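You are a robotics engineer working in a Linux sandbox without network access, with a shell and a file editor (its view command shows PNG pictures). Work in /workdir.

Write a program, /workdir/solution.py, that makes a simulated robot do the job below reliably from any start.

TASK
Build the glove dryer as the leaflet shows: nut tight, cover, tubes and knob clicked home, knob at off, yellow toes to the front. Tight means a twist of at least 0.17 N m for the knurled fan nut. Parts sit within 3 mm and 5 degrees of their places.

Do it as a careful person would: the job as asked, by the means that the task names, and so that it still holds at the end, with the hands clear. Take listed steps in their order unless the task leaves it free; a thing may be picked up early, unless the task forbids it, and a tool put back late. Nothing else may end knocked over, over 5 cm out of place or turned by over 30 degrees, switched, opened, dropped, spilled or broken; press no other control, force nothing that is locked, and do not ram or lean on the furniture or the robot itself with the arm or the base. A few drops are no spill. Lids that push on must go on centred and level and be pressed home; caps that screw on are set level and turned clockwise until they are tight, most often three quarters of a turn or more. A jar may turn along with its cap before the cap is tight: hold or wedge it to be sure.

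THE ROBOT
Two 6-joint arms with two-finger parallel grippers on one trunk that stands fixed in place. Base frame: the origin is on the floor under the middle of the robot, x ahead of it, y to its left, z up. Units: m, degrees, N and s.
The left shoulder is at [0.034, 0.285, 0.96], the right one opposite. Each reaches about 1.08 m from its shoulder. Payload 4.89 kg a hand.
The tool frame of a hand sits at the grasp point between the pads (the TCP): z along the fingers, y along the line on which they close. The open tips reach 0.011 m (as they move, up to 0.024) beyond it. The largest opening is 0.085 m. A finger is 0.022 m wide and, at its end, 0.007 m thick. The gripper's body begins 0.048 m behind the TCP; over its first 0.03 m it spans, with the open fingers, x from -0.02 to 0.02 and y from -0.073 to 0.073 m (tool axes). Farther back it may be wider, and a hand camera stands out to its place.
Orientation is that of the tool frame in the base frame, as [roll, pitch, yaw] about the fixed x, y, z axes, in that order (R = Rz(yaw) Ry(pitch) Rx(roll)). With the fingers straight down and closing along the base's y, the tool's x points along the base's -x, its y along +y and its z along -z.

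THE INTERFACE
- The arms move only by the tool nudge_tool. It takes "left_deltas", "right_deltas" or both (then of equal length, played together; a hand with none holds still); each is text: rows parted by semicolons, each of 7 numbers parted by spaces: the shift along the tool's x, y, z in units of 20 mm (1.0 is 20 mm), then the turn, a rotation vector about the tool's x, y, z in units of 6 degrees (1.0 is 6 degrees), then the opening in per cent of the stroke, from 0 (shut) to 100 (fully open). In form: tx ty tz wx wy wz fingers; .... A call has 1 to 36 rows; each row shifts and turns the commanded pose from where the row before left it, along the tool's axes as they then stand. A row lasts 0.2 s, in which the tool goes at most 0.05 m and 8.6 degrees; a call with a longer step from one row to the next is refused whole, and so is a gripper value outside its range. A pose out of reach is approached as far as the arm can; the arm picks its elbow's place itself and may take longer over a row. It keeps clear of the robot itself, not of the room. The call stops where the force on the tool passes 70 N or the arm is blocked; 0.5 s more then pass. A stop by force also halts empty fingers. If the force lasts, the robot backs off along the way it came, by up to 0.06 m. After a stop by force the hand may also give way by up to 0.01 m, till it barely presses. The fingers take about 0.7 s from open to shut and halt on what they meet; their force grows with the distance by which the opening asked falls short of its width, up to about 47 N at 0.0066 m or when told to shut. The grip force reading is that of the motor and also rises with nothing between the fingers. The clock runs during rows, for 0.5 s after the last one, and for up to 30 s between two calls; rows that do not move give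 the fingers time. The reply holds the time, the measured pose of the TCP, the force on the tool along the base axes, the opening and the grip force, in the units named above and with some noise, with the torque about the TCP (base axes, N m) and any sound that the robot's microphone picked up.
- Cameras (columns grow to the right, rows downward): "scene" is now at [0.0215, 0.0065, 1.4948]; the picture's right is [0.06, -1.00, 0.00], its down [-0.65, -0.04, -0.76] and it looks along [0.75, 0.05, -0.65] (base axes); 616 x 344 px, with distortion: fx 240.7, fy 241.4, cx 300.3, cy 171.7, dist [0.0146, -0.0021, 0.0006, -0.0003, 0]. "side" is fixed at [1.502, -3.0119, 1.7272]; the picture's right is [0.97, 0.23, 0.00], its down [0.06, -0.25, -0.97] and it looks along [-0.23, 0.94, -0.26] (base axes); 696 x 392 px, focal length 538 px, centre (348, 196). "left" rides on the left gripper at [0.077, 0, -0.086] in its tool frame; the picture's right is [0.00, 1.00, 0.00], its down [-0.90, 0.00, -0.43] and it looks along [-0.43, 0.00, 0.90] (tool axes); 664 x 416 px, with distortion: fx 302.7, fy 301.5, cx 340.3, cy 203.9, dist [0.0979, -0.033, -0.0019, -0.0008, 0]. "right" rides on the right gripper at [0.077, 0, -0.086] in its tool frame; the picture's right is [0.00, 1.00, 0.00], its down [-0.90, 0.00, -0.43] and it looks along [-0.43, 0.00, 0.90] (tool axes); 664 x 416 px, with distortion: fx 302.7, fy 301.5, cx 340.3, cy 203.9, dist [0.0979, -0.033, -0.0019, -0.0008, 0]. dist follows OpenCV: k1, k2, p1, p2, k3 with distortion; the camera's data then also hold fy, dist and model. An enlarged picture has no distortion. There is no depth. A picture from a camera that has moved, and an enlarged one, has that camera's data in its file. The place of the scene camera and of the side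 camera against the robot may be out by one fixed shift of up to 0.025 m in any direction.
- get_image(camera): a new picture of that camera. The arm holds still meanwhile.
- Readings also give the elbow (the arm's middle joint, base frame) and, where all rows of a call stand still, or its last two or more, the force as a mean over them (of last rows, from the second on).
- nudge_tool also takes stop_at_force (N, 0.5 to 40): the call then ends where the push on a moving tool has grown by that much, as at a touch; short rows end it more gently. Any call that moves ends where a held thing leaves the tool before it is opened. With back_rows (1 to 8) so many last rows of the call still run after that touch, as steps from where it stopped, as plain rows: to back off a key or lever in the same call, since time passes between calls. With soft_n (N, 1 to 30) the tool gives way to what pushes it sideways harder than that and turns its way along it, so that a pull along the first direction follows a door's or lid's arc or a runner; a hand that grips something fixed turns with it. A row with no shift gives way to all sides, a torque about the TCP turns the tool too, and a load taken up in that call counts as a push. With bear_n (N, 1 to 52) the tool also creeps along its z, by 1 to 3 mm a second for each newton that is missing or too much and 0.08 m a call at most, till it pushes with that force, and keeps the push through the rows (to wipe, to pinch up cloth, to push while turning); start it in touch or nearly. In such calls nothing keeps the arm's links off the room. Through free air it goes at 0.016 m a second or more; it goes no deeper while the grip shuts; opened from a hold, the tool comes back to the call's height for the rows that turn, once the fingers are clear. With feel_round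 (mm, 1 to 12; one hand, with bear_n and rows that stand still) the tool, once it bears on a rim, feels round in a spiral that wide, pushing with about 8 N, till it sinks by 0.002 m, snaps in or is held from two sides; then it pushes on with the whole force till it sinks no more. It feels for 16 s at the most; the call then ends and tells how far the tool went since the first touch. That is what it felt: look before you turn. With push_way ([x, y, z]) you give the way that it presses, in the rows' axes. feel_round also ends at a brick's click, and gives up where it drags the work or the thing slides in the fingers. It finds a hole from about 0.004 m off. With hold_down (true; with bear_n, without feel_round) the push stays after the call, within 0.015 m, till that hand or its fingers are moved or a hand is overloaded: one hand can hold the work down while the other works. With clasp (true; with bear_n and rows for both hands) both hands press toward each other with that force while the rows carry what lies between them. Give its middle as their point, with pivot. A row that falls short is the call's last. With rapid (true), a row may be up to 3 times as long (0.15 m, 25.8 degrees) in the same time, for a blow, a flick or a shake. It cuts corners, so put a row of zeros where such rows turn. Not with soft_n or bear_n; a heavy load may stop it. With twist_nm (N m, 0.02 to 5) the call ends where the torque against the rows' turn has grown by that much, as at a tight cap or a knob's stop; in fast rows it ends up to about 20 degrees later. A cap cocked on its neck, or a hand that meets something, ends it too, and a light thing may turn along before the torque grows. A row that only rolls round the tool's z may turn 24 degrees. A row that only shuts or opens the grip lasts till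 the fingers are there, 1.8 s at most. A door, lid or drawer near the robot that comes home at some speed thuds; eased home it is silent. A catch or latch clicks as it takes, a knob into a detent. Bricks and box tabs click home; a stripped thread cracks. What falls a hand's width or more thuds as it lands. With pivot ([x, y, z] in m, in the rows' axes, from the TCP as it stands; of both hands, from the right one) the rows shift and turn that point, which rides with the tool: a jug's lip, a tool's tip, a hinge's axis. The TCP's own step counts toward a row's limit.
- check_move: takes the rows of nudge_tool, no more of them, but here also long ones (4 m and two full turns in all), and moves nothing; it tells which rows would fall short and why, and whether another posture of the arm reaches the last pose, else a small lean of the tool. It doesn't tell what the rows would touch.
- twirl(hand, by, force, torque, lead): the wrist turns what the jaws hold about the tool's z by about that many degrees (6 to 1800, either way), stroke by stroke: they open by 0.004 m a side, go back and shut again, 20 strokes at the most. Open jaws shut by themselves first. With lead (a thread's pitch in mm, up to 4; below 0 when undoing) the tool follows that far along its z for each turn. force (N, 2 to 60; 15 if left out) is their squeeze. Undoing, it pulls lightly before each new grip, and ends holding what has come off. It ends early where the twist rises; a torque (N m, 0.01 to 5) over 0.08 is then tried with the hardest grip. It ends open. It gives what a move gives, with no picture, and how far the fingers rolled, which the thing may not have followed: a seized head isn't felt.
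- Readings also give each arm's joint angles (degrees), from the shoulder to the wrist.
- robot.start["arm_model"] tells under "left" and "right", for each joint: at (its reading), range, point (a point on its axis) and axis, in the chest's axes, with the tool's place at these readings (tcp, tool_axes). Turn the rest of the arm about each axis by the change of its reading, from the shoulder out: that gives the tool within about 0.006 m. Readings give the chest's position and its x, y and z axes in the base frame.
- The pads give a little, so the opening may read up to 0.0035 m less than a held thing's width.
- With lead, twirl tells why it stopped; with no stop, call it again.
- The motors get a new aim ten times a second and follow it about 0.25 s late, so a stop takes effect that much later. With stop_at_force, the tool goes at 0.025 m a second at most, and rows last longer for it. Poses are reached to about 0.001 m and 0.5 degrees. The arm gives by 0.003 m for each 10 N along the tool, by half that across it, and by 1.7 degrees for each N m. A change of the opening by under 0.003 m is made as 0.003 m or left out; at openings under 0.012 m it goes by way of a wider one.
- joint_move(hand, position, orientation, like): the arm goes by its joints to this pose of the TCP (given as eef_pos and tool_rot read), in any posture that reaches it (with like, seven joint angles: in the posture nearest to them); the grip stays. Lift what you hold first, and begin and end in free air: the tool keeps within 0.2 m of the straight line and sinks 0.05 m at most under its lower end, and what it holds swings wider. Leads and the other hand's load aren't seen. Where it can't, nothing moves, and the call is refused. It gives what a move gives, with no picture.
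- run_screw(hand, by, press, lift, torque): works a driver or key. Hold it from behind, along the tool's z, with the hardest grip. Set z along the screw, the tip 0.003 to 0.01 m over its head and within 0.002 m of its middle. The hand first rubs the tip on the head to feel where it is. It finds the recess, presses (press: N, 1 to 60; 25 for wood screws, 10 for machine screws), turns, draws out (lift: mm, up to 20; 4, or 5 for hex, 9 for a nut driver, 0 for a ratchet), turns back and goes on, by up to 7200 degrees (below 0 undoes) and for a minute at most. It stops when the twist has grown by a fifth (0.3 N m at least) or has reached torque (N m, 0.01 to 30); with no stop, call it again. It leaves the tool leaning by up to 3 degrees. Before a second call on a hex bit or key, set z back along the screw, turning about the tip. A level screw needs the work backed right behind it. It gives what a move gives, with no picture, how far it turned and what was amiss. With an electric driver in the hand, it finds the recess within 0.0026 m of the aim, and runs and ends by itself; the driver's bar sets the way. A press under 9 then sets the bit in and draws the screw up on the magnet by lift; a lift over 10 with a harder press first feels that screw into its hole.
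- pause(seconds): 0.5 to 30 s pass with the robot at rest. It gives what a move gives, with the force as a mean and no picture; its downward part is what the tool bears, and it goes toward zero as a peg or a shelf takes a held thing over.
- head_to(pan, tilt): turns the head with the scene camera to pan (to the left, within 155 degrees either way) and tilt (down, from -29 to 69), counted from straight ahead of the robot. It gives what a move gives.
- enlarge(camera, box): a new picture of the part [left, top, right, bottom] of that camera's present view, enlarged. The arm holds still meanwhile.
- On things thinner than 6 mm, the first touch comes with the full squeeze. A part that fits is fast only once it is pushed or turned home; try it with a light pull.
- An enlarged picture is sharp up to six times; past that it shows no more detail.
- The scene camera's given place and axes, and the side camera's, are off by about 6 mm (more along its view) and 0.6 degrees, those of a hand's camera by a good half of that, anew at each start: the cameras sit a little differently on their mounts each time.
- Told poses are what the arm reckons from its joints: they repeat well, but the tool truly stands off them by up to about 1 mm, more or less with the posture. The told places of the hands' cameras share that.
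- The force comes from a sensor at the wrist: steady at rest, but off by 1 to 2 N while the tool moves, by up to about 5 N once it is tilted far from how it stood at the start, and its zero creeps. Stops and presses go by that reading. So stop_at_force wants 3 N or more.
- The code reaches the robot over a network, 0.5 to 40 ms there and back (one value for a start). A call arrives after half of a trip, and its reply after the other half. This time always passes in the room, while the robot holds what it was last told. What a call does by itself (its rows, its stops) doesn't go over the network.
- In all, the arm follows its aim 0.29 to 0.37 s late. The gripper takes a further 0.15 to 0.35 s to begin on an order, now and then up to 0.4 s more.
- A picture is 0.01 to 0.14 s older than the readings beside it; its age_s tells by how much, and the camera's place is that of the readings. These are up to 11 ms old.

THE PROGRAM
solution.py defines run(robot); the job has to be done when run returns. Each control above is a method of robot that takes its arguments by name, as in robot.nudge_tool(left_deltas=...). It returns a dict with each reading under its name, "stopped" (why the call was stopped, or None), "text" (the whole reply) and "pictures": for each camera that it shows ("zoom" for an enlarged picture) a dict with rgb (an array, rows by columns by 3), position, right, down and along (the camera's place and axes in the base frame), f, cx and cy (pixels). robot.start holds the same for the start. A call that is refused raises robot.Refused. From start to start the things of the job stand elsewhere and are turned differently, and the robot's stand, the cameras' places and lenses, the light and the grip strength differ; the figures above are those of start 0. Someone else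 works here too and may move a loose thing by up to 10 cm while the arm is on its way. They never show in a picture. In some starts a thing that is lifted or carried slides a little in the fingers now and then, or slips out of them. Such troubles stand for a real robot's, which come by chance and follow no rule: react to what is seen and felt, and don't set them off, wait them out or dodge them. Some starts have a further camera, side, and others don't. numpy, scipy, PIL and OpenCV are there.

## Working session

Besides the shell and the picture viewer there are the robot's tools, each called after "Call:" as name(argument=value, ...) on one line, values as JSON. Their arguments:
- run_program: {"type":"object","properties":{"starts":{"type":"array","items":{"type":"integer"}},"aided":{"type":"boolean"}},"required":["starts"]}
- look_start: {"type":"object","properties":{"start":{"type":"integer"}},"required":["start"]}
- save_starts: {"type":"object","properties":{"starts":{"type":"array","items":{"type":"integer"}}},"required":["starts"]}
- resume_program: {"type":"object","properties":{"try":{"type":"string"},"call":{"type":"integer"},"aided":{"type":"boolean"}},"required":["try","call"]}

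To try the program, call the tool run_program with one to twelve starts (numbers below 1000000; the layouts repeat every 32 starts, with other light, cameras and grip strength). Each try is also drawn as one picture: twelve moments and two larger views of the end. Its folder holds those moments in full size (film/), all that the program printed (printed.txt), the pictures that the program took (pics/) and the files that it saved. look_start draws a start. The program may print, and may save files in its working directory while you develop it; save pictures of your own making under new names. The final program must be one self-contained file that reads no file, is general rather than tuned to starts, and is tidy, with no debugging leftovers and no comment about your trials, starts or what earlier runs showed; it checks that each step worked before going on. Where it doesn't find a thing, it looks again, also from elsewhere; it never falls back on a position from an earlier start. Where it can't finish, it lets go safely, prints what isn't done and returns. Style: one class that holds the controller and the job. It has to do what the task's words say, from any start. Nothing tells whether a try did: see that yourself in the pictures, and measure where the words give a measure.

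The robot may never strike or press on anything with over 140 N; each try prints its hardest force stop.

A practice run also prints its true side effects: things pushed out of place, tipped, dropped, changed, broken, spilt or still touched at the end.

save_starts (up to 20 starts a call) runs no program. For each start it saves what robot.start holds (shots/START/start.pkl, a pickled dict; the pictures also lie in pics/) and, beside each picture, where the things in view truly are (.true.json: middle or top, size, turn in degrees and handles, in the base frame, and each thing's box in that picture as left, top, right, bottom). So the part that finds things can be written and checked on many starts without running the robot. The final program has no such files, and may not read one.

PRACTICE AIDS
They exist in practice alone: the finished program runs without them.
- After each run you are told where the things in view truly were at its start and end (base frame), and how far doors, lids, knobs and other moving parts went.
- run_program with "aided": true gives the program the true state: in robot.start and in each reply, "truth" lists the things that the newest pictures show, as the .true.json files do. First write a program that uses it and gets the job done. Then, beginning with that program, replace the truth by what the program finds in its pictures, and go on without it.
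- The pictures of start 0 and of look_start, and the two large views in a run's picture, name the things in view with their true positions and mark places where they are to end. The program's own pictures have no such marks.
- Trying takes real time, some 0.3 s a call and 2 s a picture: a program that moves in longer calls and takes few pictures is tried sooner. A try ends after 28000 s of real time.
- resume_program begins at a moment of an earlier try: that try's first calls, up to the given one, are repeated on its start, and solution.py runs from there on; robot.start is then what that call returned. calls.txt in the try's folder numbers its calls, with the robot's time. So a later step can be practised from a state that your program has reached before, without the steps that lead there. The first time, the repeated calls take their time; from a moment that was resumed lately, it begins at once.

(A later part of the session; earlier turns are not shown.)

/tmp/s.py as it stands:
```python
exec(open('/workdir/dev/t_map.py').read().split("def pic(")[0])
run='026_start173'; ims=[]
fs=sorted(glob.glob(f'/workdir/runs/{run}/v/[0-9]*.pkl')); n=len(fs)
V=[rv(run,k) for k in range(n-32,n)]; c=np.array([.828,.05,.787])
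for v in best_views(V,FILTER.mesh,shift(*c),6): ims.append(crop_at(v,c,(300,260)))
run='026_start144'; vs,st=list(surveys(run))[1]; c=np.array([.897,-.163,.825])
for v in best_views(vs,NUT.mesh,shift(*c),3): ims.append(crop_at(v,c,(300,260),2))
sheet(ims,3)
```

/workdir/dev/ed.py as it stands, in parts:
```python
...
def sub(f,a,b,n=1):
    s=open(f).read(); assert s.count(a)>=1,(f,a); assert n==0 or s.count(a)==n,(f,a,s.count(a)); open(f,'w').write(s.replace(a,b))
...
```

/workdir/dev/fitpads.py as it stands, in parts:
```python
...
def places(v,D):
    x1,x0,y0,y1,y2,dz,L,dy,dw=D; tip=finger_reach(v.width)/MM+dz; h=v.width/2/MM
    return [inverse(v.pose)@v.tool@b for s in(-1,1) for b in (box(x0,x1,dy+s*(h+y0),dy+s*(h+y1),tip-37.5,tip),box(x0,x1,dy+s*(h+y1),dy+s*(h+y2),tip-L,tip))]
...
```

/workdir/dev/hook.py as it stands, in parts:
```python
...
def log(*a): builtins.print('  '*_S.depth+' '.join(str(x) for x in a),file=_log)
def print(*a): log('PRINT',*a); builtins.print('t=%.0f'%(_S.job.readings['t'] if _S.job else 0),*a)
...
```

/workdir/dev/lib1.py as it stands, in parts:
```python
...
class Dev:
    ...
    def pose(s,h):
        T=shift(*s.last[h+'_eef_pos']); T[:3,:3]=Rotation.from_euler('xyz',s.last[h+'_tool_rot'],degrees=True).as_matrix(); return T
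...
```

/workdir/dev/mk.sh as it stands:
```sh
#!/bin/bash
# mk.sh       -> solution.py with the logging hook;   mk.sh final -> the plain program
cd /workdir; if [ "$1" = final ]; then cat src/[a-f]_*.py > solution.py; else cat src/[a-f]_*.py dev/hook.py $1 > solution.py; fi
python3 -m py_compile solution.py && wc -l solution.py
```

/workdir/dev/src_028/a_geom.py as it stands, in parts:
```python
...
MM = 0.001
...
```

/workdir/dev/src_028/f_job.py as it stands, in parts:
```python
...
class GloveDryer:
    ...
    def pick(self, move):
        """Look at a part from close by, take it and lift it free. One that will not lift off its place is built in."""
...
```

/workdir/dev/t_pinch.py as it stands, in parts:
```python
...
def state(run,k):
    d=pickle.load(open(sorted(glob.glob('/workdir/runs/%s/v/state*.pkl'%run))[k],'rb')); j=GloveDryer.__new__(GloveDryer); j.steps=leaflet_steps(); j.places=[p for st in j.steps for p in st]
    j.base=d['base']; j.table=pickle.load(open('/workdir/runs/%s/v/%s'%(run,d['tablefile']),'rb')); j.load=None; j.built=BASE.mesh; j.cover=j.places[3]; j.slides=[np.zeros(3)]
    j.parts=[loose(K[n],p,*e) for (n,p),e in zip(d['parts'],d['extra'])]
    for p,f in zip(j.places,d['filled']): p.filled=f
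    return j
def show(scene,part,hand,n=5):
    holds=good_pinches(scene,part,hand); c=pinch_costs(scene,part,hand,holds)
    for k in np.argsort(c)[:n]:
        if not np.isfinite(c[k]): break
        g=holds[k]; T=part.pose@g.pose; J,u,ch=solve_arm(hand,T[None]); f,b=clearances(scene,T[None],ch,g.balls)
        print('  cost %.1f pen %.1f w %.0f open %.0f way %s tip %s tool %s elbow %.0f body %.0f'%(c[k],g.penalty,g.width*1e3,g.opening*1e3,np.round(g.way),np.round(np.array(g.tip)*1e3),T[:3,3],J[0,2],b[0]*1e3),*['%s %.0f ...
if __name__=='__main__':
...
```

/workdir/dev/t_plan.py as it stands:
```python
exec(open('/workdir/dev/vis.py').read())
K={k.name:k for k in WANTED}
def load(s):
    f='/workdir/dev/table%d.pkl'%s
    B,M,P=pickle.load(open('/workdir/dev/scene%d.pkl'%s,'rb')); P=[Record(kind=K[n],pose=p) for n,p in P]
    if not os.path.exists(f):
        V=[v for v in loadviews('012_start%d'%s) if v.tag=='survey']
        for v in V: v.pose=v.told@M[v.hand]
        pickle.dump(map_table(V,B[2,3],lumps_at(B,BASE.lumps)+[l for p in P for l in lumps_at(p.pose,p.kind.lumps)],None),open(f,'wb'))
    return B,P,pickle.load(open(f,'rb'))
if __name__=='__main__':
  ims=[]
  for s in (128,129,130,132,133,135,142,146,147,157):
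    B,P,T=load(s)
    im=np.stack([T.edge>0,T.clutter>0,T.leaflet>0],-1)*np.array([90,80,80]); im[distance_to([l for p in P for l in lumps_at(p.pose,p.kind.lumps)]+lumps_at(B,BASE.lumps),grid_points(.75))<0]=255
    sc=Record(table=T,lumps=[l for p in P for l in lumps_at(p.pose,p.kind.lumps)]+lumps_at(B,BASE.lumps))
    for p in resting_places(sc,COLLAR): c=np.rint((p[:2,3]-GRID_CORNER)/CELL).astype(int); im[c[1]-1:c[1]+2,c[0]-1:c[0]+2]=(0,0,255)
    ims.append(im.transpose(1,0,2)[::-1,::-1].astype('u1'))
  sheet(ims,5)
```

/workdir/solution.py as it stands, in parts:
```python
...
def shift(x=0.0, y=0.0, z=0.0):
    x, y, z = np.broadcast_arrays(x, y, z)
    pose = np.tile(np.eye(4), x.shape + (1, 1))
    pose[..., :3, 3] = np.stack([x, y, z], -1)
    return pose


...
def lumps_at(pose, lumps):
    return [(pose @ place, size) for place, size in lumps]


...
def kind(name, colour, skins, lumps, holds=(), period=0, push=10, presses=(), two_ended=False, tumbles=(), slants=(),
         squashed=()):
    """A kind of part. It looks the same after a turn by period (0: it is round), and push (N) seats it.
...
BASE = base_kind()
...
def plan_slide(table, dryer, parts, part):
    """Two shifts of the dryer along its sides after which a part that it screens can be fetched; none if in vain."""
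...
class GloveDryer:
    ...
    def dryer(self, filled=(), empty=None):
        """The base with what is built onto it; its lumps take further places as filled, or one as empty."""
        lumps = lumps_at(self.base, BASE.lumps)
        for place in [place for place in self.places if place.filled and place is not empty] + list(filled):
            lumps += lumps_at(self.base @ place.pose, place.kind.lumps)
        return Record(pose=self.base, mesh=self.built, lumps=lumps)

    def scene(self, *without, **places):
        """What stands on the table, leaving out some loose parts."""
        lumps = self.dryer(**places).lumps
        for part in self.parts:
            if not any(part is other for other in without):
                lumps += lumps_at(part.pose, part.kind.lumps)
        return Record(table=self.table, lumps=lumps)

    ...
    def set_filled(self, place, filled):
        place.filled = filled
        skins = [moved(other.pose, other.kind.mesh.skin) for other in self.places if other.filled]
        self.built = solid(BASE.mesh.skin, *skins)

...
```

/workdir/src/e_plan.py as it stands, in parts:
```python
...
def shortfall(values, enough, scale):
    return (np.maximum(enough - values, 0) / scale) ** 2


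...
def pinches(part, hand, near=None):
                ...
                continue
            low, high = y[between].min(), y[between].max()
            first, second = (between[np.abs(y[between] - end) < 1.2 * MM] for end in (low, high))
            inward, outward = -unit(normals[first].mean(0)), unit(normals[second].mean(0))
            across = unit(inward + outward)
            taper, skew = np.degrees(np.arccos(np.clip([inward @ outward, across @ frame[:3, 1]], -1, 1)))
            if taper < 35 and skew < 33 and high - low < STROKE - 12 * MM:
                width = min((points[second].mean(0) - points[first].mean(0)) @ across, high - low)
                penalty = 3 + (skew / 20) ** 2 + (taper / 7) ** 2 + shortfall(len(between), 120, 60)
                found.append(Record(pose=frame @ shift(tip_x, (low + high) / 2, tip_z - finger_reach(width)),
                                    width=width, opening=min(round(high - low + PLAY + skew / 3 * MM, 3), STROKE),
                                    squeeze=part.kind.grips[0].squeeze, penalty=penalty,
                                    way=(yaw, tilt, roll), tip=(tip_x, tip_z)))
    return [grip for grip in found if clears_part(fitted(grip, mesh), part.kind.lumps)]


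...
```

```bash
cd /workdir && cat src/c_parts.py; grep -n "def finger_reach" -A12 src/a_geom.py
```

```text
# --------------------------------------------------------------------------------------
# The gripper
# --------------------------------------------------------------------------------------

STROKE, PLAY = 0.085, 0.014
FINGER_BALLS = 12
CAMERA_MOUNT = shift(0.077, 0, -0.086) @ turn("y", -25.5) @ turn("z", 90)


def finger_reach(opening):
    """How far the finger tips reach beyond the tool's point."""
    return np.sqrt(0.0575 ** 2 - (opening / 2 - 0.0055) ** 2) - 0.033


def finger_screens(opening):
    """Triangles, in the tool's frame, behind which the hand's camera sees nothing."""
    half, tip = opening / 2 / MM, finger_reach(opening) / MM
    skins = [block(12, 7.5, tip - 45, tip + 1, "dark", (0, side * (half + 7), 0)) for side in (-1, 1)]
    skins += [block(17, 24, tip - 85, tip - 38, "dark", (0, side * (half + 16), 0)) for side in (-1, 1)]
    return np.concatenate([skin[0] for skin in skins])


def finger_pads(opening):
    """The two pads as the hand's camera sees them, in the tool's frame."""
    half, tip = opening / 2 / MM, finger_reach(opening) / MM - 3.5
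    return solid(*(block(10, thickness / 2, tip - 34.1, tip, "dark", (0.65, side * (half + middle), 0))
                   for side in (-1, 1) for middle, thickness in ((0.65, 1.9), (4.3, 5.4))))


@functools.lru_cache(None)
def hand_balls(opening):
    """Balls (x, y, z, radius in the tool's frame) that fill the hand, the finger ends first."""
    half, tip = opening / 2 / MM, finger_reach(opening) / MM
    pairs = [(x, y) for x in (-1, 1) for y in (-1, 1)]
    ends = [(7.5 * x, y * (half + 3.5), tip - 3.5, 3.8) for x, y in pairs]
    ends += [(4.5 * x, y * (half + 6.5), tip - back, 7.5) for x, y in pairs for back in (13, 28)]
    rest = [(5 * x, y * (half + 6), tip - 44, 11) for x, y in pairs]
    for y in (-1, 1):
        rest += [(0, y * (half + 22), tip - 54, 15), (0, y * (half / 2 + 42), -59, 17), (0, y * 52, -80, 21)]
    rest += [(0, y, -68, 22) for y in (-25, 0, 25)] + [(0, 0, -135, 42), (0, 0, -165, 44), (0, 0, -200, 48)]
    rest += [(26 * np.cos(angle), 26 * np.sin(angle), -100, 14) for angle in np.radians(range(0, 360, 45))]
    rest += [(-46, 6 * y, -91 + 9 * z, 15) for y, z in pairs] + [(85, 0, -90, 24), (55, 0, -105, 18)]
    return np.array(ends + rest) * MM


# --------------------------------------------------------------------------------------
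# The dryer's parts. Each has its origin under its axis and stands along z as it is built in.
# The base's front is toward its -y.
# --------------------------------------------------------------------------------------

ALL_ROUND = np.arange(0, 360, 15)
ACROSS_X, ACROSS_Y = (90, 270), (0, 180)
ON_SIDE, ON_HEAD = turn("y", 90), turn("y", 180)
DECK = 61
FRONT_SPIGOTS, REAR_SPIGOTS = [(-110, -52), (110, -52)], [(-95, 55), (95, 55)]
SHORT, LONG, NUT_HEIGHT = 80, 140, 11


def grips(width, height, depth, yaws, tilts=range(-90, 91, 10), at_y=0, squeeze=0, penalty=0.0):
    """Ways to pinch a part at that height, so deep between the pads, from above or from a side.

    Near the foot a tilted finger is shifted or raised, so that its corner stays off the table.
    """
    found = []
    for yaw, tilt in itertools.product(yaws, tilts):
        slant = np.clip(1.5 * np.sin(np.radians(2 * tilt)), -1, 1)
        shifts = [(0, 0, 0.0)] if height > 15 or not tilt % 90 else [(2, -5, 0.0), (5.5, 0, 1.5)]
        for rise, aside, shallow in shifts:
            pinch = shift(0, at_y * MM, (height + rise * abs(slant)) * MM) @ hand_down(yaw, tilt)
            found.append(Record(pose=pinch @ shift(aside * slant * MM, 0, depth * MM - finger_reach(width * MM)),
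                                width=width * MM, opening=min(width * MM + PLAY, STROKE), squeeze=squeeze * MM,
                                penalty=penalty + shallow))
    return found


def flip(height):
    """The turn that stands a part which is so high on its head."""
    return shift(0, 0, height * MM) @ ON_HEAD


def flipped(holds, height):
    return [Record(**{**vars(grip), "pose": flip(height) @ grip.pose}) for grip in holds]


def from_both_ends(holds, height):
    return holds + flipped(holds, height)


def fitted(grip, mesh):
    """A grip with the hand's shape, and how far the hand draws back to be clear of the part and to view it."""
    grip.balls = hand_balls(grip.opening)
    grip.clear = finger_reach(grip.opening) - apply(inverse(grip.pose), mesh.corners)[:, 2].min() + 5 * MM
    grip.back = max(0.06, grip.clear + 0.02)
    return grip


def clears_part(grip, lumps):
    """Whether the open hand can come up to the grip without touching the part itself."""
    stations = grip.pose @ shift(0, 0, -np.arange(0, 0.05, 0.008))
    return (distance_to(lumps, apply(stations, grip.balls[:, :3])) - grip.balls[:, 3]).min() > 2.5 * MM


def rest_on(mesh, tipped, period, wobble=0):
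    """A way to rest on a level top. It looks the same after a turn by period; wobble is its doubt in degrees."""
    corners = apply(tipped, mesh.corners)
    middle = (corners.min(0) + corners.max(0)) / 2 * (lean(tipped) > 1)
    return Record(pose=shift(-middle[0], -middle[1], -corners[:, 2].min()) @ tipped, period=period, wobble=wobble)


def kind(name, colour, skins, lumps, holds=(), period=0, push=10, presses=(), two_ended=False, tumbles=(), slants=(),
         squashed=()):
    """A kind of part. It looks the same after a turn by period (0: it is round), and push (N) seats it.

    A part that has to click home has presses: ways to set the finger tips on its top.
    tumbles are the ways in which it may rest when it is not upright, slants the angles at which it may lean on
    something else. squashed is a soft part's shape in the fingers.
    """
    mesh = solid(*skins)
    spins = turn("z", np.arange(0, 360, period) if period else ALL_ROUND)
    if two_ended:
        spins = np.concatenate([spins, spins @ shift(0, 0, 2 * mesh.centre[2]) @ turn("x", 180)])
    return Record(name=name, colour=colour, mesh=mesh, lumps=lumps, period=period, spins=spins, push=push,
                  two_ended=two_ended, mesh_in_hand=solid(*squashed) if squashed else mesh,
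                  grips=[grip for grip in holds if clears_part(fitted(grip, mesh), lumps)],
                  presses=[fitted(grip, mesh) for grip in presses if lean(grip.pose) > 125],
                  rests=[rest_on(mesh, *way) for way in [(np.eye(4), period), *tumbles]],
                  propped=[rest_on(mesh, turn("y", angle), 360, 10) for angle in slants])


def base_kind():
    bends = np.radians([0, 30, 60, 90])
    rim = [(4.5 * (1 - np.cos(bend)), 4.5 * (1 - np.sin(bend))) for bend in bends]
    rim += [(DECK - height, inset) for height, inset in rim[::-1]]
    skins = [loft([(height, 150 - inset, 100 - inset, 0) for height, inset in rim] + [(DECK, 0)], "green", sides=4),
             loft([(DECK, 23.2), (64, 23.2), (65, 22.2), (65, 0)], "dark"),
             loft([(65, 3), (94, 3), (94, 0)], "metal", sides=12),
             loft([(DECK, 2.5), (71, 2.5), (71, 0)], "metal", (0, -68, 0), 12),
             loft([(DECK, 23, 12, 0), (79, 23, 12, 0), (79, 20.5, 10, 0), (62, 19.5, 9, 0), (62, 0)],
                  "green", (0, 72, 0), 4)]
    lumps = [lump(150, 100, 0, DECK, 4), lump(3, 3, DECK, 94), lump(23, 12, DECK, 79, 1, (0, 72))]
    for x, y in FRONT_SPIGOTS + REAR_SPIGOTS:
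        skins.append(loft([(DECK, 14.9), (87, 14.9), (91, 12.8), (91, 11.4), (91, 0)],
                          "green green green grille", (x, y, 0), 24))
        lumps.append(lump(15, 15, DECK, 91, at=(x, y)))
    return kind("base", "green", skins, lumps, period=360)


def ring(outer, inner, height, paint, bevel=0.0, oval=0.0):
    rings = [(0, inner + bevel), (0, outer), (height, outer), (height, inner + bevel)]
    rings += [(height - bevel, inner), (bevel, inner)] * bool(bevel) + rings[:1]
    return loft([(at, radius + oval, radius - oval, 0) for at, radius in rings], paint)


def tube_kind(name, length):
    holds = grips(36, length - 26, 10, [0]) + grips(36, length - 14, 5, [0], penalty=1.0)
    return kind(name, "plain", [ring(18, 15.1, length, "plain")], [lump(18, 18, 0, length)], holds, push=37,
                presses=grips(26, length + 4, 4, [0]), two_ended=True, tumbles=[(ON_SIDE, 180)], slants=(65, 42))


BASE = base_kind()
FAN = kind("fan", "plain",
           [loft([(0, 3), (0, 21), (18, 21), (18, 16), (18, 8.1), (18, 3), (0, 3)],
                 "plain blades plain blades plain plain")],
           [lump(21, 21, 0, 18)], from_both_ends(grips(42, 6, 4, [0]), 18), tumbles=[(ON_SIDE, 360), (ON_HEAD, 0)])
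NUT = kind("fan nut", "yellow",
           [loft([(0, 3), (0, 9), (1, 9), (1, 12), (11, 12), (11, 3), (0, 3)], "brass")],
           [lump(12, 12, 0, 11)], from_both_ends(grips(24.5, 6, 4, [0]), 11), push=6, tumbles=[(ON_SIDE, 180)])
FILTER = kind("filter", "plain", [ring(29, 23.2, 38, "plain pleats")], [lump(29, 29, 0, 38)],
              grips(58, 22, 8, [0], squeeze=54), push=6, two_ended=True, tumbles=[(ON_SIDE, 180)])
COVER = kind("cover", "dark",
             [loft([(0, 0), (0, 33.2), (8, 33.2), (35, 33.2), (43, 33.2), (45, 31.2), (45, 11.3), (61, 11.3), (61, 0)],
                   "dark dark slots dark dark dark dark dark")],
             [lump(33.2, 33.2, 0, 45), lump(11.5, 11.5, 45, 61)],
             grips(23.6, 53, 4, [0], [-10, 0, 10]) + from_both_ends(grips(66.4, 31, 8, [0], penalty=0.3), 45),
             push=37, presses=grips(0, 65, 4, [0]), tumbles=[(ON_SIDE, 360), (ON_HEAD, 0, 8)])
KNOB_MARK = solid(patch(1.5, 6.5, "red", (0, 7.5, 16.3)))
KNOB = kind("knob", "plain",
            [loft([(0, 3), (0, 16), (16, 14.2), (16, 0)], "plain"), loft([(0, 0), (0, 3)], "dark"), KNOB_MARK.skin],
            [lump(15.5, 15.5, 0, 16)], grips(30, 9, 4, ALL_ROUND) + flipped(grips(31, 7, 4, ALL_ROUND), 16),
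            period=360, push=44, presses=grips(0, 20, 4, ALL_ROUND), tumbles=[(turn("y", 93), 360, 3), (ON_HEAD, 0)])
CARTRIDGE = kind("cartridge", "purple", [block(17.5, 7.5, 0, 40, "purple")], [lump(18, 8, 0, 40, 1)],
                 grips(16, 32, 7, ACROSS_Y) + grips(36, 32, 4, ACROSS_X), period=180, push=37, two_ended=True,
                 tumbles=[(ON_SIDE, 180), (turn("x", 90), 180)])
COLLAR = kind("collar", "orange", [ring(24, 15.3, 12, "orange", 1.3)], [lump(24, 24, 0, 12)],
              grips(48, 6.5, 4, [0], squeeze=44.5), push=5, two_ended=True, tumbles=[(ON_SIDE, 180)],
              squashed=[ring(24, 15.3, 12, "orange", 1.3, oval=1.4)])
SHORT_TUBE, LONG_TUBE = tube_kind("short tube", SHORT), tube_kind("long tube", LONG)
GLOVE = kind("glove nozzle", "blue",
             [loft([(0, 0), (0, 22), (20, 22), (30, 23.6, 16.3, 0), (44, 26.7, 9, 0), (68, 26.7, 7.6, 0),
                    (78, 22, 6.3, 0), (83, 13, 5, 0), (83, 0)], "blue")],
             [lump(22, 22, 0, 28), lump(27, 10, 28, 83)],
             grips(17, 60, 10, ACROSS_Y) + grips(53.5, 58, 8, ACROSS_X, penalty=1.0)
             + grips(44, 14, 5, ALL_ROUND, penalty=1.0), period=180, tumbles=[(turn("x", 100), 360, 8)])
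BOOT = kind("boot nozzle", "yellow",
            [loft([(0, 0), (0, 22), (20, 22), (32, 21.5, 23.3, -2), (44, 21, 30.8, -10.7), (54, 19.5, 35, -17),
                   (58.5, 16.6, 32.6, -17), (60, 14, 30, -17), (60, 0, 0, -17)], "yellow")]
            + [patch(9, 1.3, "stripe", (0, y, 60.1)) for y in range(2, -39, -8)],
            [lump(22, 22, 0, 38), lump(21, 35, 38, 60, at=(0, -16))],
            grips(43, 35, 9, ACROSS_X) + grips(41, 52, 6, ACROSS_X, at_y=-17, penalty=1.0)
            + grips(70, 52, 6, ACROSS_Y, at_y=-17, penalty=2.0)
            + grips(44, 16, 5, ALL_ROUND, penalty=1.0) + flipped(grips(44, 50, 6, ACROSS_X + ACROSS_Y), 60),
            period=360, tumbles=[(ON_SIDE, 360, 8), (turn("y", -90), 360, 8), (ON_HEAD, 360, 3)])


def site(part_kind, x, y, seat, entry):
    """A part's place on the base: its foot rests at the height seat and first meets its mate at entry.

    A place is tried once a part has been carried toward it. A filled one is felt_home if its part slid all the
    way down under a light push, fast once the part has clicked or is screwed on, and checked once its views
    have shown the part to sit right; mends counts how often the part was pushed or turned for that.
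    """
    return Record(kind=part_kind, pose=shift(x * MM, y * MM, seat * MM), travel=(entry - seat) * MM, tried=False,
                  filled=False, felt_home=False, fast=False, checked=False, views=[], close_up=None, mends=0)


def leaflet_steps():
    """The places to fill, step by step as the leaflet orders them."""
    return [[site(FAN, 0, 0, 65, 94)],
            [site(NUT, 0, 0, 83, 94)],
            [site(FILTER, 0, 0, DECK, 94)],
            [site(COVER, 0, 0, DECK, 99)],
            [site(KNOB, 0, -68, DECK, 71), site(CARTRIDGE, 0, 72, DECK, 79)],
            [site(COLLAR, x, y, DECK, 91) for x, y in FRONT_SPIGOTS + REAR_SPIGOTS],
            [site(SHORT_TUBE, x, y, 73, 91) for x, y in FRONT_SPIGOTS]
            + [site(LONG_TUBE, x, y, 73, 91) for x, y in REAR_SPIGOTS],
            [site(GLOVE, x, y, 53 + SHORT, 73 + SHORT) for x, y in FRONT_SPIGOTS]
            + [site(BOOT, x, y, 53 + LONG, 73 + LONG) for x, y in REAR_SPIGOTS]]
```

```bash
cd /workdir && python3 - <<'E'
import sys
sys.argv=['x']
src=open('dev/t_pinch.py').read().split("if __name__")[0]
exec(src)
import glob
for run in sorted(glob.glob('runs/030_*'))+sorted(glob.glob('runs/029_*')):
    import subprocess
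    t=open(run+'/log.txt').read().splitlines()
    for i,l in enumerate(t):
        if l.startswith('pick(MOVE(boot') and ' l180 ' not in l.split('tool<')[1][:40]:
            print(run, l[10:130])
            for m in t[i+1:i+16]:
                if 'g50' in m or 'g49' in m or 'g51' in m or 'left the tool' in m or 'PRINT' in m:
                    print('    ',m[:140])
                if m.startswith('set_down'): break
            break
E
```

```text
runs/030_start2002 boot nozzle right <1.1265 -0.2826 0.7394 l0 h1> tool<1.1171 -0.3004 0.8012 l136 h174> w65 -> <0.7480 0.2600 0.7394 l0 h3
     PRINT trying again, as the boot nozzle lies otherwise than it seemed
runs/030_start2007 boot nozzle right <1.1084 -0.2261 0.7392 l0 h-117> tool<1.0930 -0.2182 0.7981 l138 h35> w53 -> <0.6840 -0.2520 0.7392 l0
runs/030_start3058 boot nozzle right <1.1276 -0.2808 0.7395 l0 h1> tool<1.1201 -0.2988 0.8017 l133 h174> w65 -> <0.7480 0.2600 0.7395 l0 h3
runs/030_start3090 boot nozzle right <1.1285 -0.2821 0.7399 l0 h1> tool<1.1209 -0.3001 0.8021 l133 h173> w65 -> <0.7480 0.2600 0.7399 l0 h3
runs/030_start3095 boot nozzle right <1.1076 -0.2251 0.7397 l0 h-117> tool<1.0932 -0.2176 0.7932 l138 h35> w56 -> <0.6840 -0.2520 0.7397 l0
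     PRINT trying again, as the fingers did not close on the boot nozzle as they should
runs/030_start3154 boot nozzle right <1.1275 -0.2817 0.7400 l0 h2> tool<1.1187 -0.2999 0.8035 l133 h174> w65 -> <0.7480 0.2600 0.7400 l0 h3
       #83 t102  R3 <1.1164 -0.3001 0.8057 l133 h172> w67.2/0.0 g50 F[-1  0  2]  
       #84 t103  R5 <1.1166 -0.2998 0.8114 l133 h172> w55.6/0.0 g0 F[-1  0 -2] {'stop_at_force': 8} STOP stopped in row 4 (right hand): the held 
     PRINT trying again, as the boot nozzle slipped out of the fingers
runs/030_start3250 boot nozzle right <1.1261 -0.2821 0.7390 l0 h1> tool<1.1166 -0.3000 0.8008 l136 h174> w65 -> <0.7480 0.2600 0.7390 l0 h3
     PRINT trying again, as the boot nozzle lies otherwise than it seemed
runs/030_start3282 boot nozzle right <1.1269 -0.2816 0.7394 l0 h1> tool<1.1175 -0.2995 0.8013 l136 h174> w65 -> <0.7480 0.2600 0.7394 l0 h3
     PRINT trying again, as the boot nozzle lies otherwise than it seemed
runs/030_start3314 boot nozzle right <1.1286 -0.2815 0.7406 l0 h1> tool<1.1205 -0.2989 0.7992 l133 h174> w65 -> <0.7480 0.2600 0.7406 l0 h3
runs/030_start3346 boot nozzle right <1.1277 -0.2820 0.7382 l0 h1> tool<1.1188 -0.3001 0.8017 l133 h173> w65 -> <0.7480 0.2600 0.7382 l0 h3
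runs/029_start3026 boot nozzle right <1.1277 -0.2813 0.7398 l0 h1> tool<1.1156 -0.2990 0.8001 l136 h174> w62 -> <0.7480 0.2600 0.7398 l0 h3
runs/029_start3031 boot nozzle right <1.1075 -0.2258 0.7399 l0 h-118> tool<1.0903 -0.2191 0.7973 l138 h55> w61 -> <0.6840 -0.2520 0.7399 l0
runs/029_start3058 boot nozzle right <1.1276 -0.2812 0.7395 l0 h1> tool<1.1167 -0.2997 0.8029 l136 h174> w64 -> <0.7480 0.2600 0.7395 l0 h3
runs/029_start3063 boot nozzle right <1.1086 -0.2247 0.7402 l0 h-118> tool<1.0888 -0.2179 0.7958 l138 h21> w48 -> <0.6840 -0.2360 0.7402 l0
runs/029_start3090 boot nozzle right <1.1281 -0.2814 0.7402 l0 h2> tool<1.1158 -0.2989 0.8009 l136 h174> w60 -> <0.7480 0.2600 0.7402 l0 h3
runs/029_start3095 boot nozzle right <1.1084 -0.2254 0.7390 l0 h-117> tool<1.0872 -0.2227 0.7854 l141 h35> w55 -> <0.6840 -0.2520 0.7390 l0
     PRINT trying again, as the fingers did not close on the boot nozzle as they should
runs/029_start3122 boot nozzle right <1.1280 -0.2817 0.7399 l0 h1> tool<1.1159 -0.2994 0.8002 l136 h174> w62 -> <0.7480 0.2600 0.7399 l0 h3
runs/029_start3154 boot nozzle right <1.1267 -0.2819 0.7399 l0 h1> tool<1.1158 -0.3004 0.8034 l136 h174> w64 -> <0.7480 0.2600 0.7399 l0 h3
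       #83 t103  R3 <1.1152 -0.3000 0.8029 l136 h174> w0.0/0.0 g27 F[-1  0 -2]  STOP stopped in row 3 (right hand): the held thing left the tool;
runs/029_start3186 boot nozzle right <1.1279 -0.2816 0.7401 l0 h1> tool<1.1158 -0.2993 0.8004 l136 h174> w62 -> <0.7480 0.2600 0.7401 l0 h3
runs/029_start3218 boot nozzle right <1.1272 -0.2821 0.7399 l0 h1> tool<1.1152 -0.2998 0.8002 l136 h174> w62 -> <0.7480 0.2600 0.7399 l0 h3
```

```bash
cd /workdir && cat src/a_geom.py | sed -n 1,200p | grep -n "def solve_arm" -A48
```

```text
118:def solve_arm(hand, pose):
119-    """Joint angles for tool poses, whether they are usable, and the chain of joint centres."""
120-    pose = as_right_arm(hand, pose)
121-    tool_x, tool_z = pose[..., :3, 0], pose[..., :3, 2]
122-    wrist3 = pose[..., :3, 3] - HAND_LENGTH * tool_z
123-    swing, ahead, left = arm_plane(wrist3, WRIST_ASIDE)
124-    bend = np.arccos(np.clip(dot(tool_z, left), -1, 1))
125-    pitch = np.arctan2(dot(tool_z, ahead), -tool_z[..., 2])
126-    link = np.cos(pitch)[..., None] * ahead + np.sin(pitch)[..., None] * UP
127-    roll = np.arctan2(dot(np.cross(-link, tool_x), tool_z), dot(-link, tool_x))
128-    wrist2 = wrist3 - WRIST_AHEAD * link
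129-    wrist1 = wrist2 - WRIST_ASIDE * left
130-    out, high = dot(wrist1 - ARM_ROOT, ahead), wrist1[..., 2] - ARM_ROOT[2]
131-    cosine = (out ** 2 + high ** 2 - UPPER_ARM ** 2 - FOREARM ** 2) / (2 * UPPER_ARM * FOREARM)
132-    elbow = np.arccos(np.clip(cosine, -1, 1))
133-    shoulder = np.arctan2(out, high) - np.arctan2(FOREARM * np.sin(elbow),
134-                                                  UPPER_ARM + FOREARM * np.cos(elbow))
135-    joints = np.degrees(np.stack([swing, shoulder, elbow, shoulder + elbow + pitch, bend, roll], -1))
136-    usable = ((joints > JOINT_LOW) & (joints < JOINT_HIGH)).all(-1)
137-    middle = ARM_ROOT + UPPER_ARM * (np.sin(shoulder)[..., None] * ahead + np.cos(shoulder)[..., None] * UP)
138-    chain = np.stack([middle, wrist1, wrist2, wrist3], -2)
139-    return joints, usable, chain * [1, -1, 1] if hand == "left" else chain
140-
141-
142-def blend(hand, start, end, shares):
143-    """Tool poses on the straight line from start to end, the wrist's joints turning evenly."""
144-    ends = np.stack([start, end])
145-    joints = solve_arm(hand, ends)[0]
146-    wrists = np.stack([joints[:, 3] - joints[:, 1] - joints[:, 2], joints[:, 4], joints[:, 5]], -1)
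147-    values = np.hstack([as_right_arm(hand, ends)[:, :3, 3], wrists])
148-    x, y, z, pitch, bend, roll = (values[0] + np.outer(shares, values[1] - values[0])).T
149-    swing = arm_plane(np.stack([x, y, z], -1), WRIST_ASIDE + HAND_LENGTH * np.cos(np.radians(bend)))[0]
150-    poses = shift(x, y, z) @ hand_down(np.degrees(swing), pitch) @ turn("x", bend - 90) @ turn("z", roll)
151-    return as_right_arm(hand, poses)
```

```bash
cd /workdir && dev/mk.sh final >/dev/null; cp dev/final_028.py solution.py; head -12 dev/vis.py; cat > /tmp/t1.py <<'E'
src=open('/workdir/dev/t_pinch.py').read().split("if __name__")[0]
exec(src)
import time
for run,k in (('030_start3154',1),):
    j=state(run,k); part=max(j.parts,key=lambda p:p.pose[0,3]); print(run,part.kind.name,part.pose[:3,3])
    show(j.scene(part),part,'right',8)
    print(' no base'); show(Record(table=j.table,lumps=lumps_at(shift(0,1,0)@j.base,BASE.lumps)),part,'right',4)
    for p in j.places[:4]:
        j.set_filled(p,True); j.parts=[q for q in j.parts if q.kind is not p.kind]
    t=time.time(); print(plan_slide(j.table,j.dryer(),j.parts,part), time.time()-t)
    for p in j.places[4:6]:
        j.set_filled(p,True); j.parts=[q for q in j.parts if q.kind is not p.kind]
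    t=time.time(); print(plan_slide(j.table,j.dryer(),j.parts,part), time.time()-t)
    print([(p.kind.name,p.pose[:2,3].round(3)) for p in j.parts])
E
python3 /tmp/t1.py
```

```text
import pickle,json,sys,time,glob
import os
os.environ['OMP_NUM_THREADS']='1'; os.environ['OPENBLAS_NUM_THREADS']='1'
for _f in sorted(glob.glob('/workdir/src/[a-f]_*.py')): exec(compile(open(_f).read(),_f,'exec'))
np.set_printoptions(suppress=True,linewidth=170,precision=4)
def mkview(p):
    v=make_view(p,p['hand'],p['tool'],p['width']); v.tag=p.get('tag'); v.width=p['width']; v.truth=p.get('truth'); v.rgb=v.pyramid[1]
    if 'pose' in p: v.pose=p['pose']
    return v
def loadviews(d): return [mkview(p) for p in pickle.load(open(f'/workdir/runs/{d}/views.pkl','rb'))]
def overlay(view,items,scale=1,count=900,crop=None,flip=True,hiding=()):
    im=cv2.resize(np.ascontiguousarray(view.rgb[...,::-1]),None,fx=scale,fy=scale,interpolation=cv2.INTER_CUBIC)
030_start3154 boot nozzle [ 1.1275 -0.2817  0.74  ]
  cost 14.0 pen 6.0 w 65 open 85 way [ 0. 47.  9.] tip [-18. -12.] tool [ 1.1187 -0.2999  0.8035] elbow 12 body 8
  cost 14.2 pen 7.9 w 64 open 85 way [ 7. 47.  9.] tip [-18. -10.] tool [ 1.1205 -0.3008  0.8023] elbow 9 body 11
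  cost 14.6 pen 6.2 w 64 open 85 way [ 0. 47.  9.] tip [-18. -10.] tool [ 1.1201 -0.2997  0.8022] elbow 10 body 9
  cost 15.4 pen 8.3 w 64 open 85 way [ 7. 47.  9.] tip [-15. -10.] tool [ 1.1184 -0.3008  0.8001] elbow 12 body 8
  cost 16.9 pen 9.3 w 65 open 85 way [ 7. 47.  9.] tip [-15.  -8.] tool [ 1.1199 -0.3002  0.7986] elbow 10 body 7
  cost 17.0 pen 10.7 w 64 open 85 way [ 0. 44.  9.] tip [-15. -14.] tool [ 1.1167 -0.3002  0.8034] elbow 9 body 13
  cost 17.0 pen 7.6 w 66 open 85 way [ 8. 49.  9.] tip [-18.  -6.] tool [ 1.1226 -0.2999  0.7991] elbow 9 body 7
  cost 17.0 pen 9.3 w 66 open 85 way [ 8. 47.  9.] tip [-15.  -8.] tool [ 1.1201 -0.3003  0.7985] elbow 9 body 7
 no base
  cost 8.5 pen 4.9 w 49 open 84 way [ -8.  47. 202.] tip [ 15. -10.] tool [ 1.1161 -0.2967  0.8032] elbow 12 body 19
  cost 8.8 pen 4.7 w 49 open 84 way [ -8.  47. 202.] tip [15. -8.] tool [ 1.1175 -0.2967  0.8018] elbow 10 body 18
  cost 9.0 pen 5.3 w 47 open 82 way [-15.  54. 202.] tip [18. -8.] tool [ 1.1151 -0.296   0.8028] elbow 14 body 16
  cost 9.2 pen 5.3 w 48 open 80 way [-15.  54. 202.] tip [15. -8.] tool [ 1.1143 -0.2935  0.8008] elbow 14 body 14
[] 1.0487439632415771
[] 3.0801079273223877
[('collar', array([1.028, 0.02 ])), ('collar', array([0.772, 0.147])), ('boot nozzle', array([ 1.128, -0.282])), ('glove nozzle', array([ 0.851, -0.418])), ('collar', array([0.689, 0.355])), ('collar', array([0.691, 0.171])), ('glove nozzle', array([0.811, 0.021])), ('short tube', array([0.904, 0.009])), ('boot nozzle', array([0.774, 0.42 ])), ('long tube', array([1.033, 0.194])), ('short tube', array([0.868, 0.163])), ('long tube', array([ 0.733, -0.091]))]
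```

```bash
cd /workdir && cat dev/b_job.py; grep -l "tool<[^>]* l1[2-5][0-9] " runs/02[2-8]*/log.txt | head; grep -n "JOINT_LOW" src/a_geom.py
```

```text
# dry run of the planner on benchmark scenes: b_job.py TAG start...
exec(open('/workdir/dev/t_job.py').read().rsplit("if __name__",1)[0])
for s in sys.argv[2:]:
    d=pickle.load(open(f'/workdir/dev/bench/{s}.{sys.argv[1]}','rb')); S,B,M=pickle.load(open(f'/workdir/dev/bench/{d["run"]}.cal','rb'))
    T=Record(height=B[2,3],**{k:d[k].astype(np.float32) for k in('edge','leaflet','clutter')})
    dry(s,B,[loose(K[c['kind']],c['pose']) for c in d['c'] if c['found']],T)
runs/023_start1299/log.txt
runs/023_start1303/log.txt
runs/024_start1315/log.txt
runs/024_start1317/log.txt
runs/024_start1318/log.txt
runs/024_start1320/log.txt
runs/024_start1324/log.txt
runs/024_start1327/log.txt
runs/024_start1328/log.txt
runs/024_start1332/log.txt
95:JOINT_LOW = np.array([-100.0, -60.0, 6.0, -40.0, 22.0, -171.0])
136:    usable = ((joints > JOINT_LOW) & (joints < JOINT_HIGH)).all(-1)
```

```bash
cd /workdir && cat dev/t_job.py; ls dev/bench | grep v3 | tr '\n' ' '; cat dev/ed.py
```

```text
exec(open('/workdir/dev/t_plan.py').read().rsplit("if __name__",1)[0])
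def job(B,P,T,filled=()):
    j=GloveDryer.__new__(GloveDryer); j.steps=leaflet_steps(); j.places=[p for st in j.steps for p in st]; j.base=B; j.table=T; j.load=None; j.built=BASE.mesh; j.cover=j.places[3]; j.slides=[np.zeros(3)]
    j.parts=P
    for p,f in zip(j.places,filled): p.filled=f
    return j
def settle_on(B,k,p):
    p=p.copy(); p[2,3]+=B[2,3]-apply(p,k.mesh.corners)[:,2].min(); return loose(k,p)
def loadany(a):
    if '_' not in a:
        B,P,T=load(int(a)); return B,[settle_on(B,p.kind,p.pose) for p in P],T
    d=pickle.load(open(sorted(glob.glob('/workdir/runs/%s/v/state*.pkl'%a))[0],'rb')); return d['base'],[loose(K[n],p) for n,p in d['parts']],d.get('table') or pickle.load(open('/workdir/runs/%s/v/%s'%(a,d['tablefile']),'rb'))
def dry(s,B,P,T,routes=True,filled=(),only=None):
    j=job(B,P,T,filled)
    aim={h:as_right_arm(h,PARKED) for h in HANDS}; out=[]; t=time.process_time(); n=0
    for step in j.steps:
        for _ in range(16):
            if all(p.filled for p in step): break
            j.cover.fast=j.cover.filled; t0=time.process_time(); legs=j.needed_slide(step)
            if legs:
                out.append('SLIDE %s after %d (%.0fs)'%(np.round(legs,3).tolist(),sum(p.filled for p in j.places),time.process_time()-t0)); j.slides+=legs; B=j.base=shift(*sum(legs))@j.base; continue
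            try: m=j.next_move(step)
            except Setback as e:
                pl=j.most_hemmed_in([q for q in step if not q.filled]); c=[p for p in j.parts if p.kind is pl.kind]
                out.append('\n  FAIL %s site %.1f %s\n'%(pl.kind.name,site_options(j.scene(),pl,B).costs.min(),[(apply(p.pose,[p.kind.mesh.centre])[0,:2].round(2),round(heading(p.pose[:3,2 if 80<lean(p.pose)<100 else 0])),round(options(j.scene(p),p.kind,p.pose[None]).costs.min(),1)) for p in c])); pl.filled=True
                if c: j.forget(c[0])
                continue
            a,b=m.start@m.grip.pose,m.end@m.grip.pose; k=m.part.kind; back=shift(0,0,-m.grip.back); n+=1; rr=''
            sc=j.scene(m.part); ca=tool_costs(sc,m.hand,a[None],[m.grip],.014)[0]; cb=tool_costs(sc,m.hand,b[None],[m.grip],m.place.travel+.005 if m.place else .014)[0]
            if routes:
                r1=plan_route(j.scene(),m.hand,aim[m.hand],a@back,m.grip.width+PLAY,[]); cg=outer_points(k,inverse(m.grip.pose)); tr=m.place.travel if m.place else .004
                hv=raised(m.hand,b,b[2,3]+tr+.035); r2=plan_route(sc,m.hand,raised(m.hand,a,a[2,3]+.014),hv,m.grip.width,cg); r3=plan_route(sc,m.hand,hv,shift(0,0,tr+.004)@b,m.grip.width,cg)
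                r4=plan_route(j.scene(m.part,filled=[m.place] if m.place else []),m.hand,b@back,as_right_arm(m.hand,PARKED),m.grip.width+PLAY,[])
                rr=''.join(' R%d:%.0f/%.1f'%(i,r.room*1e3,r.cost) for i,r in enumerate((r1,r2,r3,r4)) if r.room<.002 or r.cost>6)
                aim={h:as_right_arm(h,PARKED) for h in HANDS}; aim[m.hand]=b@back
            if not m.place or rr or max(ca,cb)>3 or m.grip.penalty>0: out.append('%s%s w%.0f %s%.0f:%.0f>%.0f:%.0f%s'%(k.name[-3:] if k is NUT else k.name[:4],'' if m.place else '~' if lean(m.end)<1 or lean(m.end)>179 else '_',m.grip.width*1e3,m.hand[0].upper(),180-lean(a),ca,180-lean(b),cb,rr))
            j.forget(m.part)
            if m.place: m.place.filled=True
            else: j.parts.append(loose(k,m.end))
    if len(j.slides)>1: out.append('BACK %s'%bool(best_hold(j.scene(empty=j.cover),COVER,COVER.grips,[j.base@j.cover.pose],0)))
    print(s,'moves',n,'t %.0f'%(time.process_time()-t),', '.join(out),flush=True)
if __name__=='__main__':
    for s in sys.argv[1:]: dry(s,*loadany(s))
1281.v3 1287.v3 1289.v3 129.v3 1291.v3 1298.v3 1299.v3 1302.v3 1303.v3 1306.v3 1309.v3 131.v3 1315.v3 1317.v3 1318.v3 132.v3 1320.v3 1324.v3 1327.v3 1328.v3 133.v3 1332.v3 1336.v3 1337.v3 1339.v3 134.v3 1340.v3 1342.v3 1344.v3 1346.v3 135.v3 1351.v3 136.v3 1361.v3 1363.v3 1367.v3 137.v3 1375.v3 138.v3 139.v3 140.v3 141.v3 142.v3 143.v3 144.v3 145.v3 146.v3 147.v3 149.v3 150.v3 151.v3 154.v3 155.v3 157.v3 159.v3 162.v3 164.v3 168.v3 169.v3 170.v3 171.v3 173.v3 177.v3 180.v3 181.v3 184.v3 185.v3 187.v3 188.v3 190.v3 191.v3 192.v3 193.v3 194.v3 195.v3 196.v3 197.v3 198.v3 203.v3 206.v3 209.v3 211.v3 220.v3 221.v3 224.v3 import re
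def sub(f,a,b,n=1):
    s=open(f).read(); assert s.count(a)>=1,(f,a); assert n==0 or s.count(a)==n,(f,a,s.count(a)); open(f,'w').write(s.replace(a,b))
def between(f,a,b,new):
    s=open(f).read(); i=s.index(a); j=s.index(b,i+1); open(f,'w').write(s[:i]+new+s[j:])
A,Bm,C,D,P,J=['/workdir/src/%s.py'%x for x in('a_geom','b_mesh','c_parts','d_find','e_plan','f_job')]
```

```bash
cd /workdir && python3 - <<'E'
exec(open('dev/ed.py').read())
sub(P,'''                penalty = 3 + (skew / 20) ** 2 + (taper / 7) ** 2 + shortfall(len(between), 120, 60)
''','''                depth = tip_z - max(z[first].mean(), z[second].mean())
                penalty = (3 + (skew / 20) ** 2 + (taper / 15) ** 2 + shortfall(len(between), 120, 60)
                           + shortfall(depth, 10 * MM, 1.6 * MM))
''')
sub(P,"way=(yaw, tilt, roll), tip=(tip_x, tip_z)))","way=(yaw, tilt, roll), tip=(tip_x, tip_z), taper=taper, skew=skew, depth=depth*1e3))")
E
sed -i "s/for a in('taper','skew')/for a in('taper','skew','depth')/" dev/t_pinch.py
cat > /tmp/t1.py <<'E'
src=open('/workdir/dev/t_pinch.py').read().split("if __name__")[0]
exec(src)
for run in sys.argv[1:]:
    k=len(glob.glob('/workdir/runs/%s/v/state*.pkl'%run)); 
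    j=state(run,1 if int(run[-4:])%32==18 else 0); part=max(j.parts,key=lambda p:p.pose[0,3]); print(run,part.kind.name,part.pose[:3,3])
    show(j.scene(part),part,'right',4)
E
python3 /tmp/t1.py 030_start3154 030_start2002 030_start3058 030_start3346 029_start3154 030_start3095 030_start2007 029_start3031
```

```text
030_start3154 boot nozzle [ 1.1275 -0.2817  0.74  ]
  cost 19.3 pen 14.7 w 52 open 78 way [ -8.  44. 202.] tip [  6. -12.] tool [ 1.1114 -0.2915  0.7995] elbow 11 body 15 taper 32 skew 17 depth 6
  cost 20.0 pen 14.1 w 53 open 79 way [ -8.  44. 202.] tip [  9. -12.] tool [ 1.1133 -0.2933  0.8012] elbow 9 body 17 taper 30 skew 17 depth 6
  cost 20.7 pen 10.3 w 64 open 85 way [ 8. 47.  9.] tip [-12.  -4.] tool [ 1.1206 -0.2994  0.7939] elbow 7 body 5 taper 20 skew 13 depth 6
  cost 21.3 pen 12.9 w 64 open 85 way [ 0. 47.  9.] tip [-18. -10.] tool [ 1.1201 -0.2997  0.8022] elbow 10 body 9 taper 12 skew 13 depth 5
030_start2002 boot nozzle [ 1.1265 -0.2826  0.7394]
  cost 17.6 pen 12.0 w 54 open 82 way [ -8.  44. 202.] tip [ 12. -12.] tool [ 1.1139 -0.2964  0.8019] elbow 9 body 16 taper 28 skew 18 depth 7
  cost 18.8 pen 12.9 w 63 open 85 way [ 7. 47.  9.] tip [-21. -10.] tool [ 1.1212 -0.302   0.8039] elbow 8 body 13 taper 20 skew 15 depth 6
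  cost 19.0 pen 14.8 w 52 open 78 way [ -8.  44. 202.] tip [  6. -12.] tool [ 1.1103 -0.2923  0.7988] elbow 13 body 18 taper 35 skew 16 depth 6
  cost 19.5 pen 14.5 w 53 open 79 way [ -8.  44. 202.] tip [  9. -12.] tool [ 1.1121 -0.2942  0.8004] elbow 11 body 17 taper 34 skew 16 depth 6
030_start3058 boot nozzle [ 1.1276 -0.2808  0.7395]
  cost 19.4 pen 14.8 w 52 open 78 way [ -8.  44. 202.] tip [  6. -12.] tool [ 1.1114 -0.2906  0.7989] elbow 11 body 17 taper 35 skew 16 depth 6
  cost 20.4 pen 14.5 w 53 open 79 way [ -8.  44. 202.] tip [  9. -12.] tool [ 1.1133 -0.2925  0.8005] elbow 9 body 17 taper 34 skew 16 depth 6
  cost 20.7 pen 12.3 w 65 open 85 way [ 0. 47.  9.] tip [-18. -10.] tool [ 1.1201 -0.2988  0.8017] elbow 10 body 9 taper 11 skew 13 depth 5
  cost 21.6 pen 15.2 w 64 open 85 way [ 0. 44.  9.] tip [-15. -14.] tool [ 1.1166 -0.2994  0.803 ] elbow 9 body 12 taper 24 skew 16 depth 5
030_start3346 boot nozzle [ 1.1277 -0.282   0.7382]
  cost 19.3 pen 14.7 w 52 open 78 way [ -8.  44. 202.] tip [  6. -12.] tool [ 1.1116 -0.2917  0.7976] elbow 11 body 17 taper 35 skew 16 depth 6
  cost 20.4 pen 14.4 w 53 open 79 way [ -8.  44. 202.] tip [  9. -12.] tool [ 1.1134 -0.2936  0.7992] elbow 8 body 17 taper 34 skew 16 depth 6
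  cost 21.9 pen 13.4 w 64 open 85 way [ 0. 47.  9.] tip [-18. -10.] tool [ 1.1202 -0.2999  0.8004] elbow 10 body 9 taper 12 skew 13 depth 5
  cost 22.3 pen 15.8 w 64 open 85 way [ 0. 44.  9.] tip [-15. -14.] tool [ 1.1168 -0.3005  0.8016] elbow 9 body 12 taper 21 skew 16 depth 5
029_start3154 boot nozzle [ 1.1267 -0.2819  0.7399]
  cost 17.4 pen 11.1 w 53 open 80 way [ -8.  44. 202.] tip [  9. -10.] tool [ 1.1137 -0.2936  0.7995] elbow 8 body 17 taper 29 skew 17 depth 7
  cost 18.9 pen 12.7 w 63 open 85 way [ 7. 47.  9.] tip [-21. -10.] tool [ 1.1214 -0.3013  0.8045] elbow 8 body 13 taper 20 skew 15 depth 6
  cost 19.0 pen 12.9 w 53 open 81 way [ -8.  44. 202.] tip [ 12. -12.] tool [ 1.1142 -0.2954  0.8027] elbow 8 body 16 taper 19 skew 19 depth 6
  cost 19.4 pen 15.1 w 52 open 78 way [ -8.  44. 202.] tip [  6. -12.] tool [ 1.1105 -0.2916  0.7994] elbow 12 body 17 taper 32 skew 17 depth 6
030_start3095 boot nozzle [ 1.1076 -0.2251  0.7397]
  cost 7.9 pen 4.2 w 59 open 80 way [ 15.  44. 158.] tip [18.  2.] tool [ 1.0944 -0.2156  0.7949] elbow 16 body 11 taper 5 skew 8 depth 8
  cost 8.0 pen 5.1 w 48 open 72 way [ -7.  44. 158.] tip [18.  4.] tool [ 1.0955 -0.2166  0.7953] elbow 16 body 15 taper 7 skew 10 depth 8
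  cost 8.1 pen 4.7 w 47 open 71 way [ -7.  44. 167.] tip [12.  4.] tool [ 1.091  -0.2189  0.791 ] elbow 20 body 12 taper 3 skew 10 depth 8
  cost 8.1 pen 4.0 w 60 open 80 way [ 15.  42. 158.] tip [18.  2.] tool [ 1.0952 -0.215   0.7946] elbow 11 body 12 taper 6 skew 7 depth 9
030_start2007 boot nozzle [ 1.1084 -0.2261  0.7392]
  cost 8.0 pen 4.5 w 51 open 75 way [  0.  44. 158.] tip [18.  6.] tool [ 1.0979 -0.2171  0.793 ] elbow 16 body 12 taper 14 skew 11 depth 9
  cost 8.1 pen 4.2 w 60 open 80 way [ 15.  44. 158.] tip [18.  2.] tool [ 1.0953 -0.2164  0.7943] elbow 15 body 11 taper 4 skew 7 depth 8
  cost 8.2 pen 4.5 w 50 open 75 way [  0.  44. 158.] tip [18.  8.] tool [ 1.0992 -0.217   0.7917] elbow 14 body 12 taper 16 skew 12 depth 11
  cost 8.4 pen 5.1 w 47 open 71 way [ -7.  44. 167.] tip [9. 4.] tool [ 1.0897 -0.2206  0.7885] elbow 21 body 11 taper 4 skew 12 depth 8
029_start3031 boot nozzle [ 1.1075 -0.2258  0.7399]
  cost 7.4 pen 4.3 w 48 open 72 way [ -7.  44. 158.] tip [18.  6.] tool [ 1.0969 -0.217   0.7941] elbow 15 body 15 taper 10 skew 11 depth 9
  cost 7.9 pen 4.1 w 60 open 80 way [ 15.  44. 158.] tip [18.  2.] tool [ 1.0945 -0.2161  0.795 ] elbow 16 body 11 taper 4 skew 7 depth 8
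  cost 8.2 pen 5.3 w 48 open 72 way [ -7.  44. 158.] tip [18.  4.] tool [ 1.0955 -0.2171  0.7955] elbow 16 body 15 taper 7 skew 11 depth 8
  cost 8.3 pen 4.2 w 61 open 80 way [ 15.  42. 158.] tip [18.  2.] tool [ 1.0952 -0.2155  0.7948] elbow 11 body 12 taper 7 skew 7 depth 8
```

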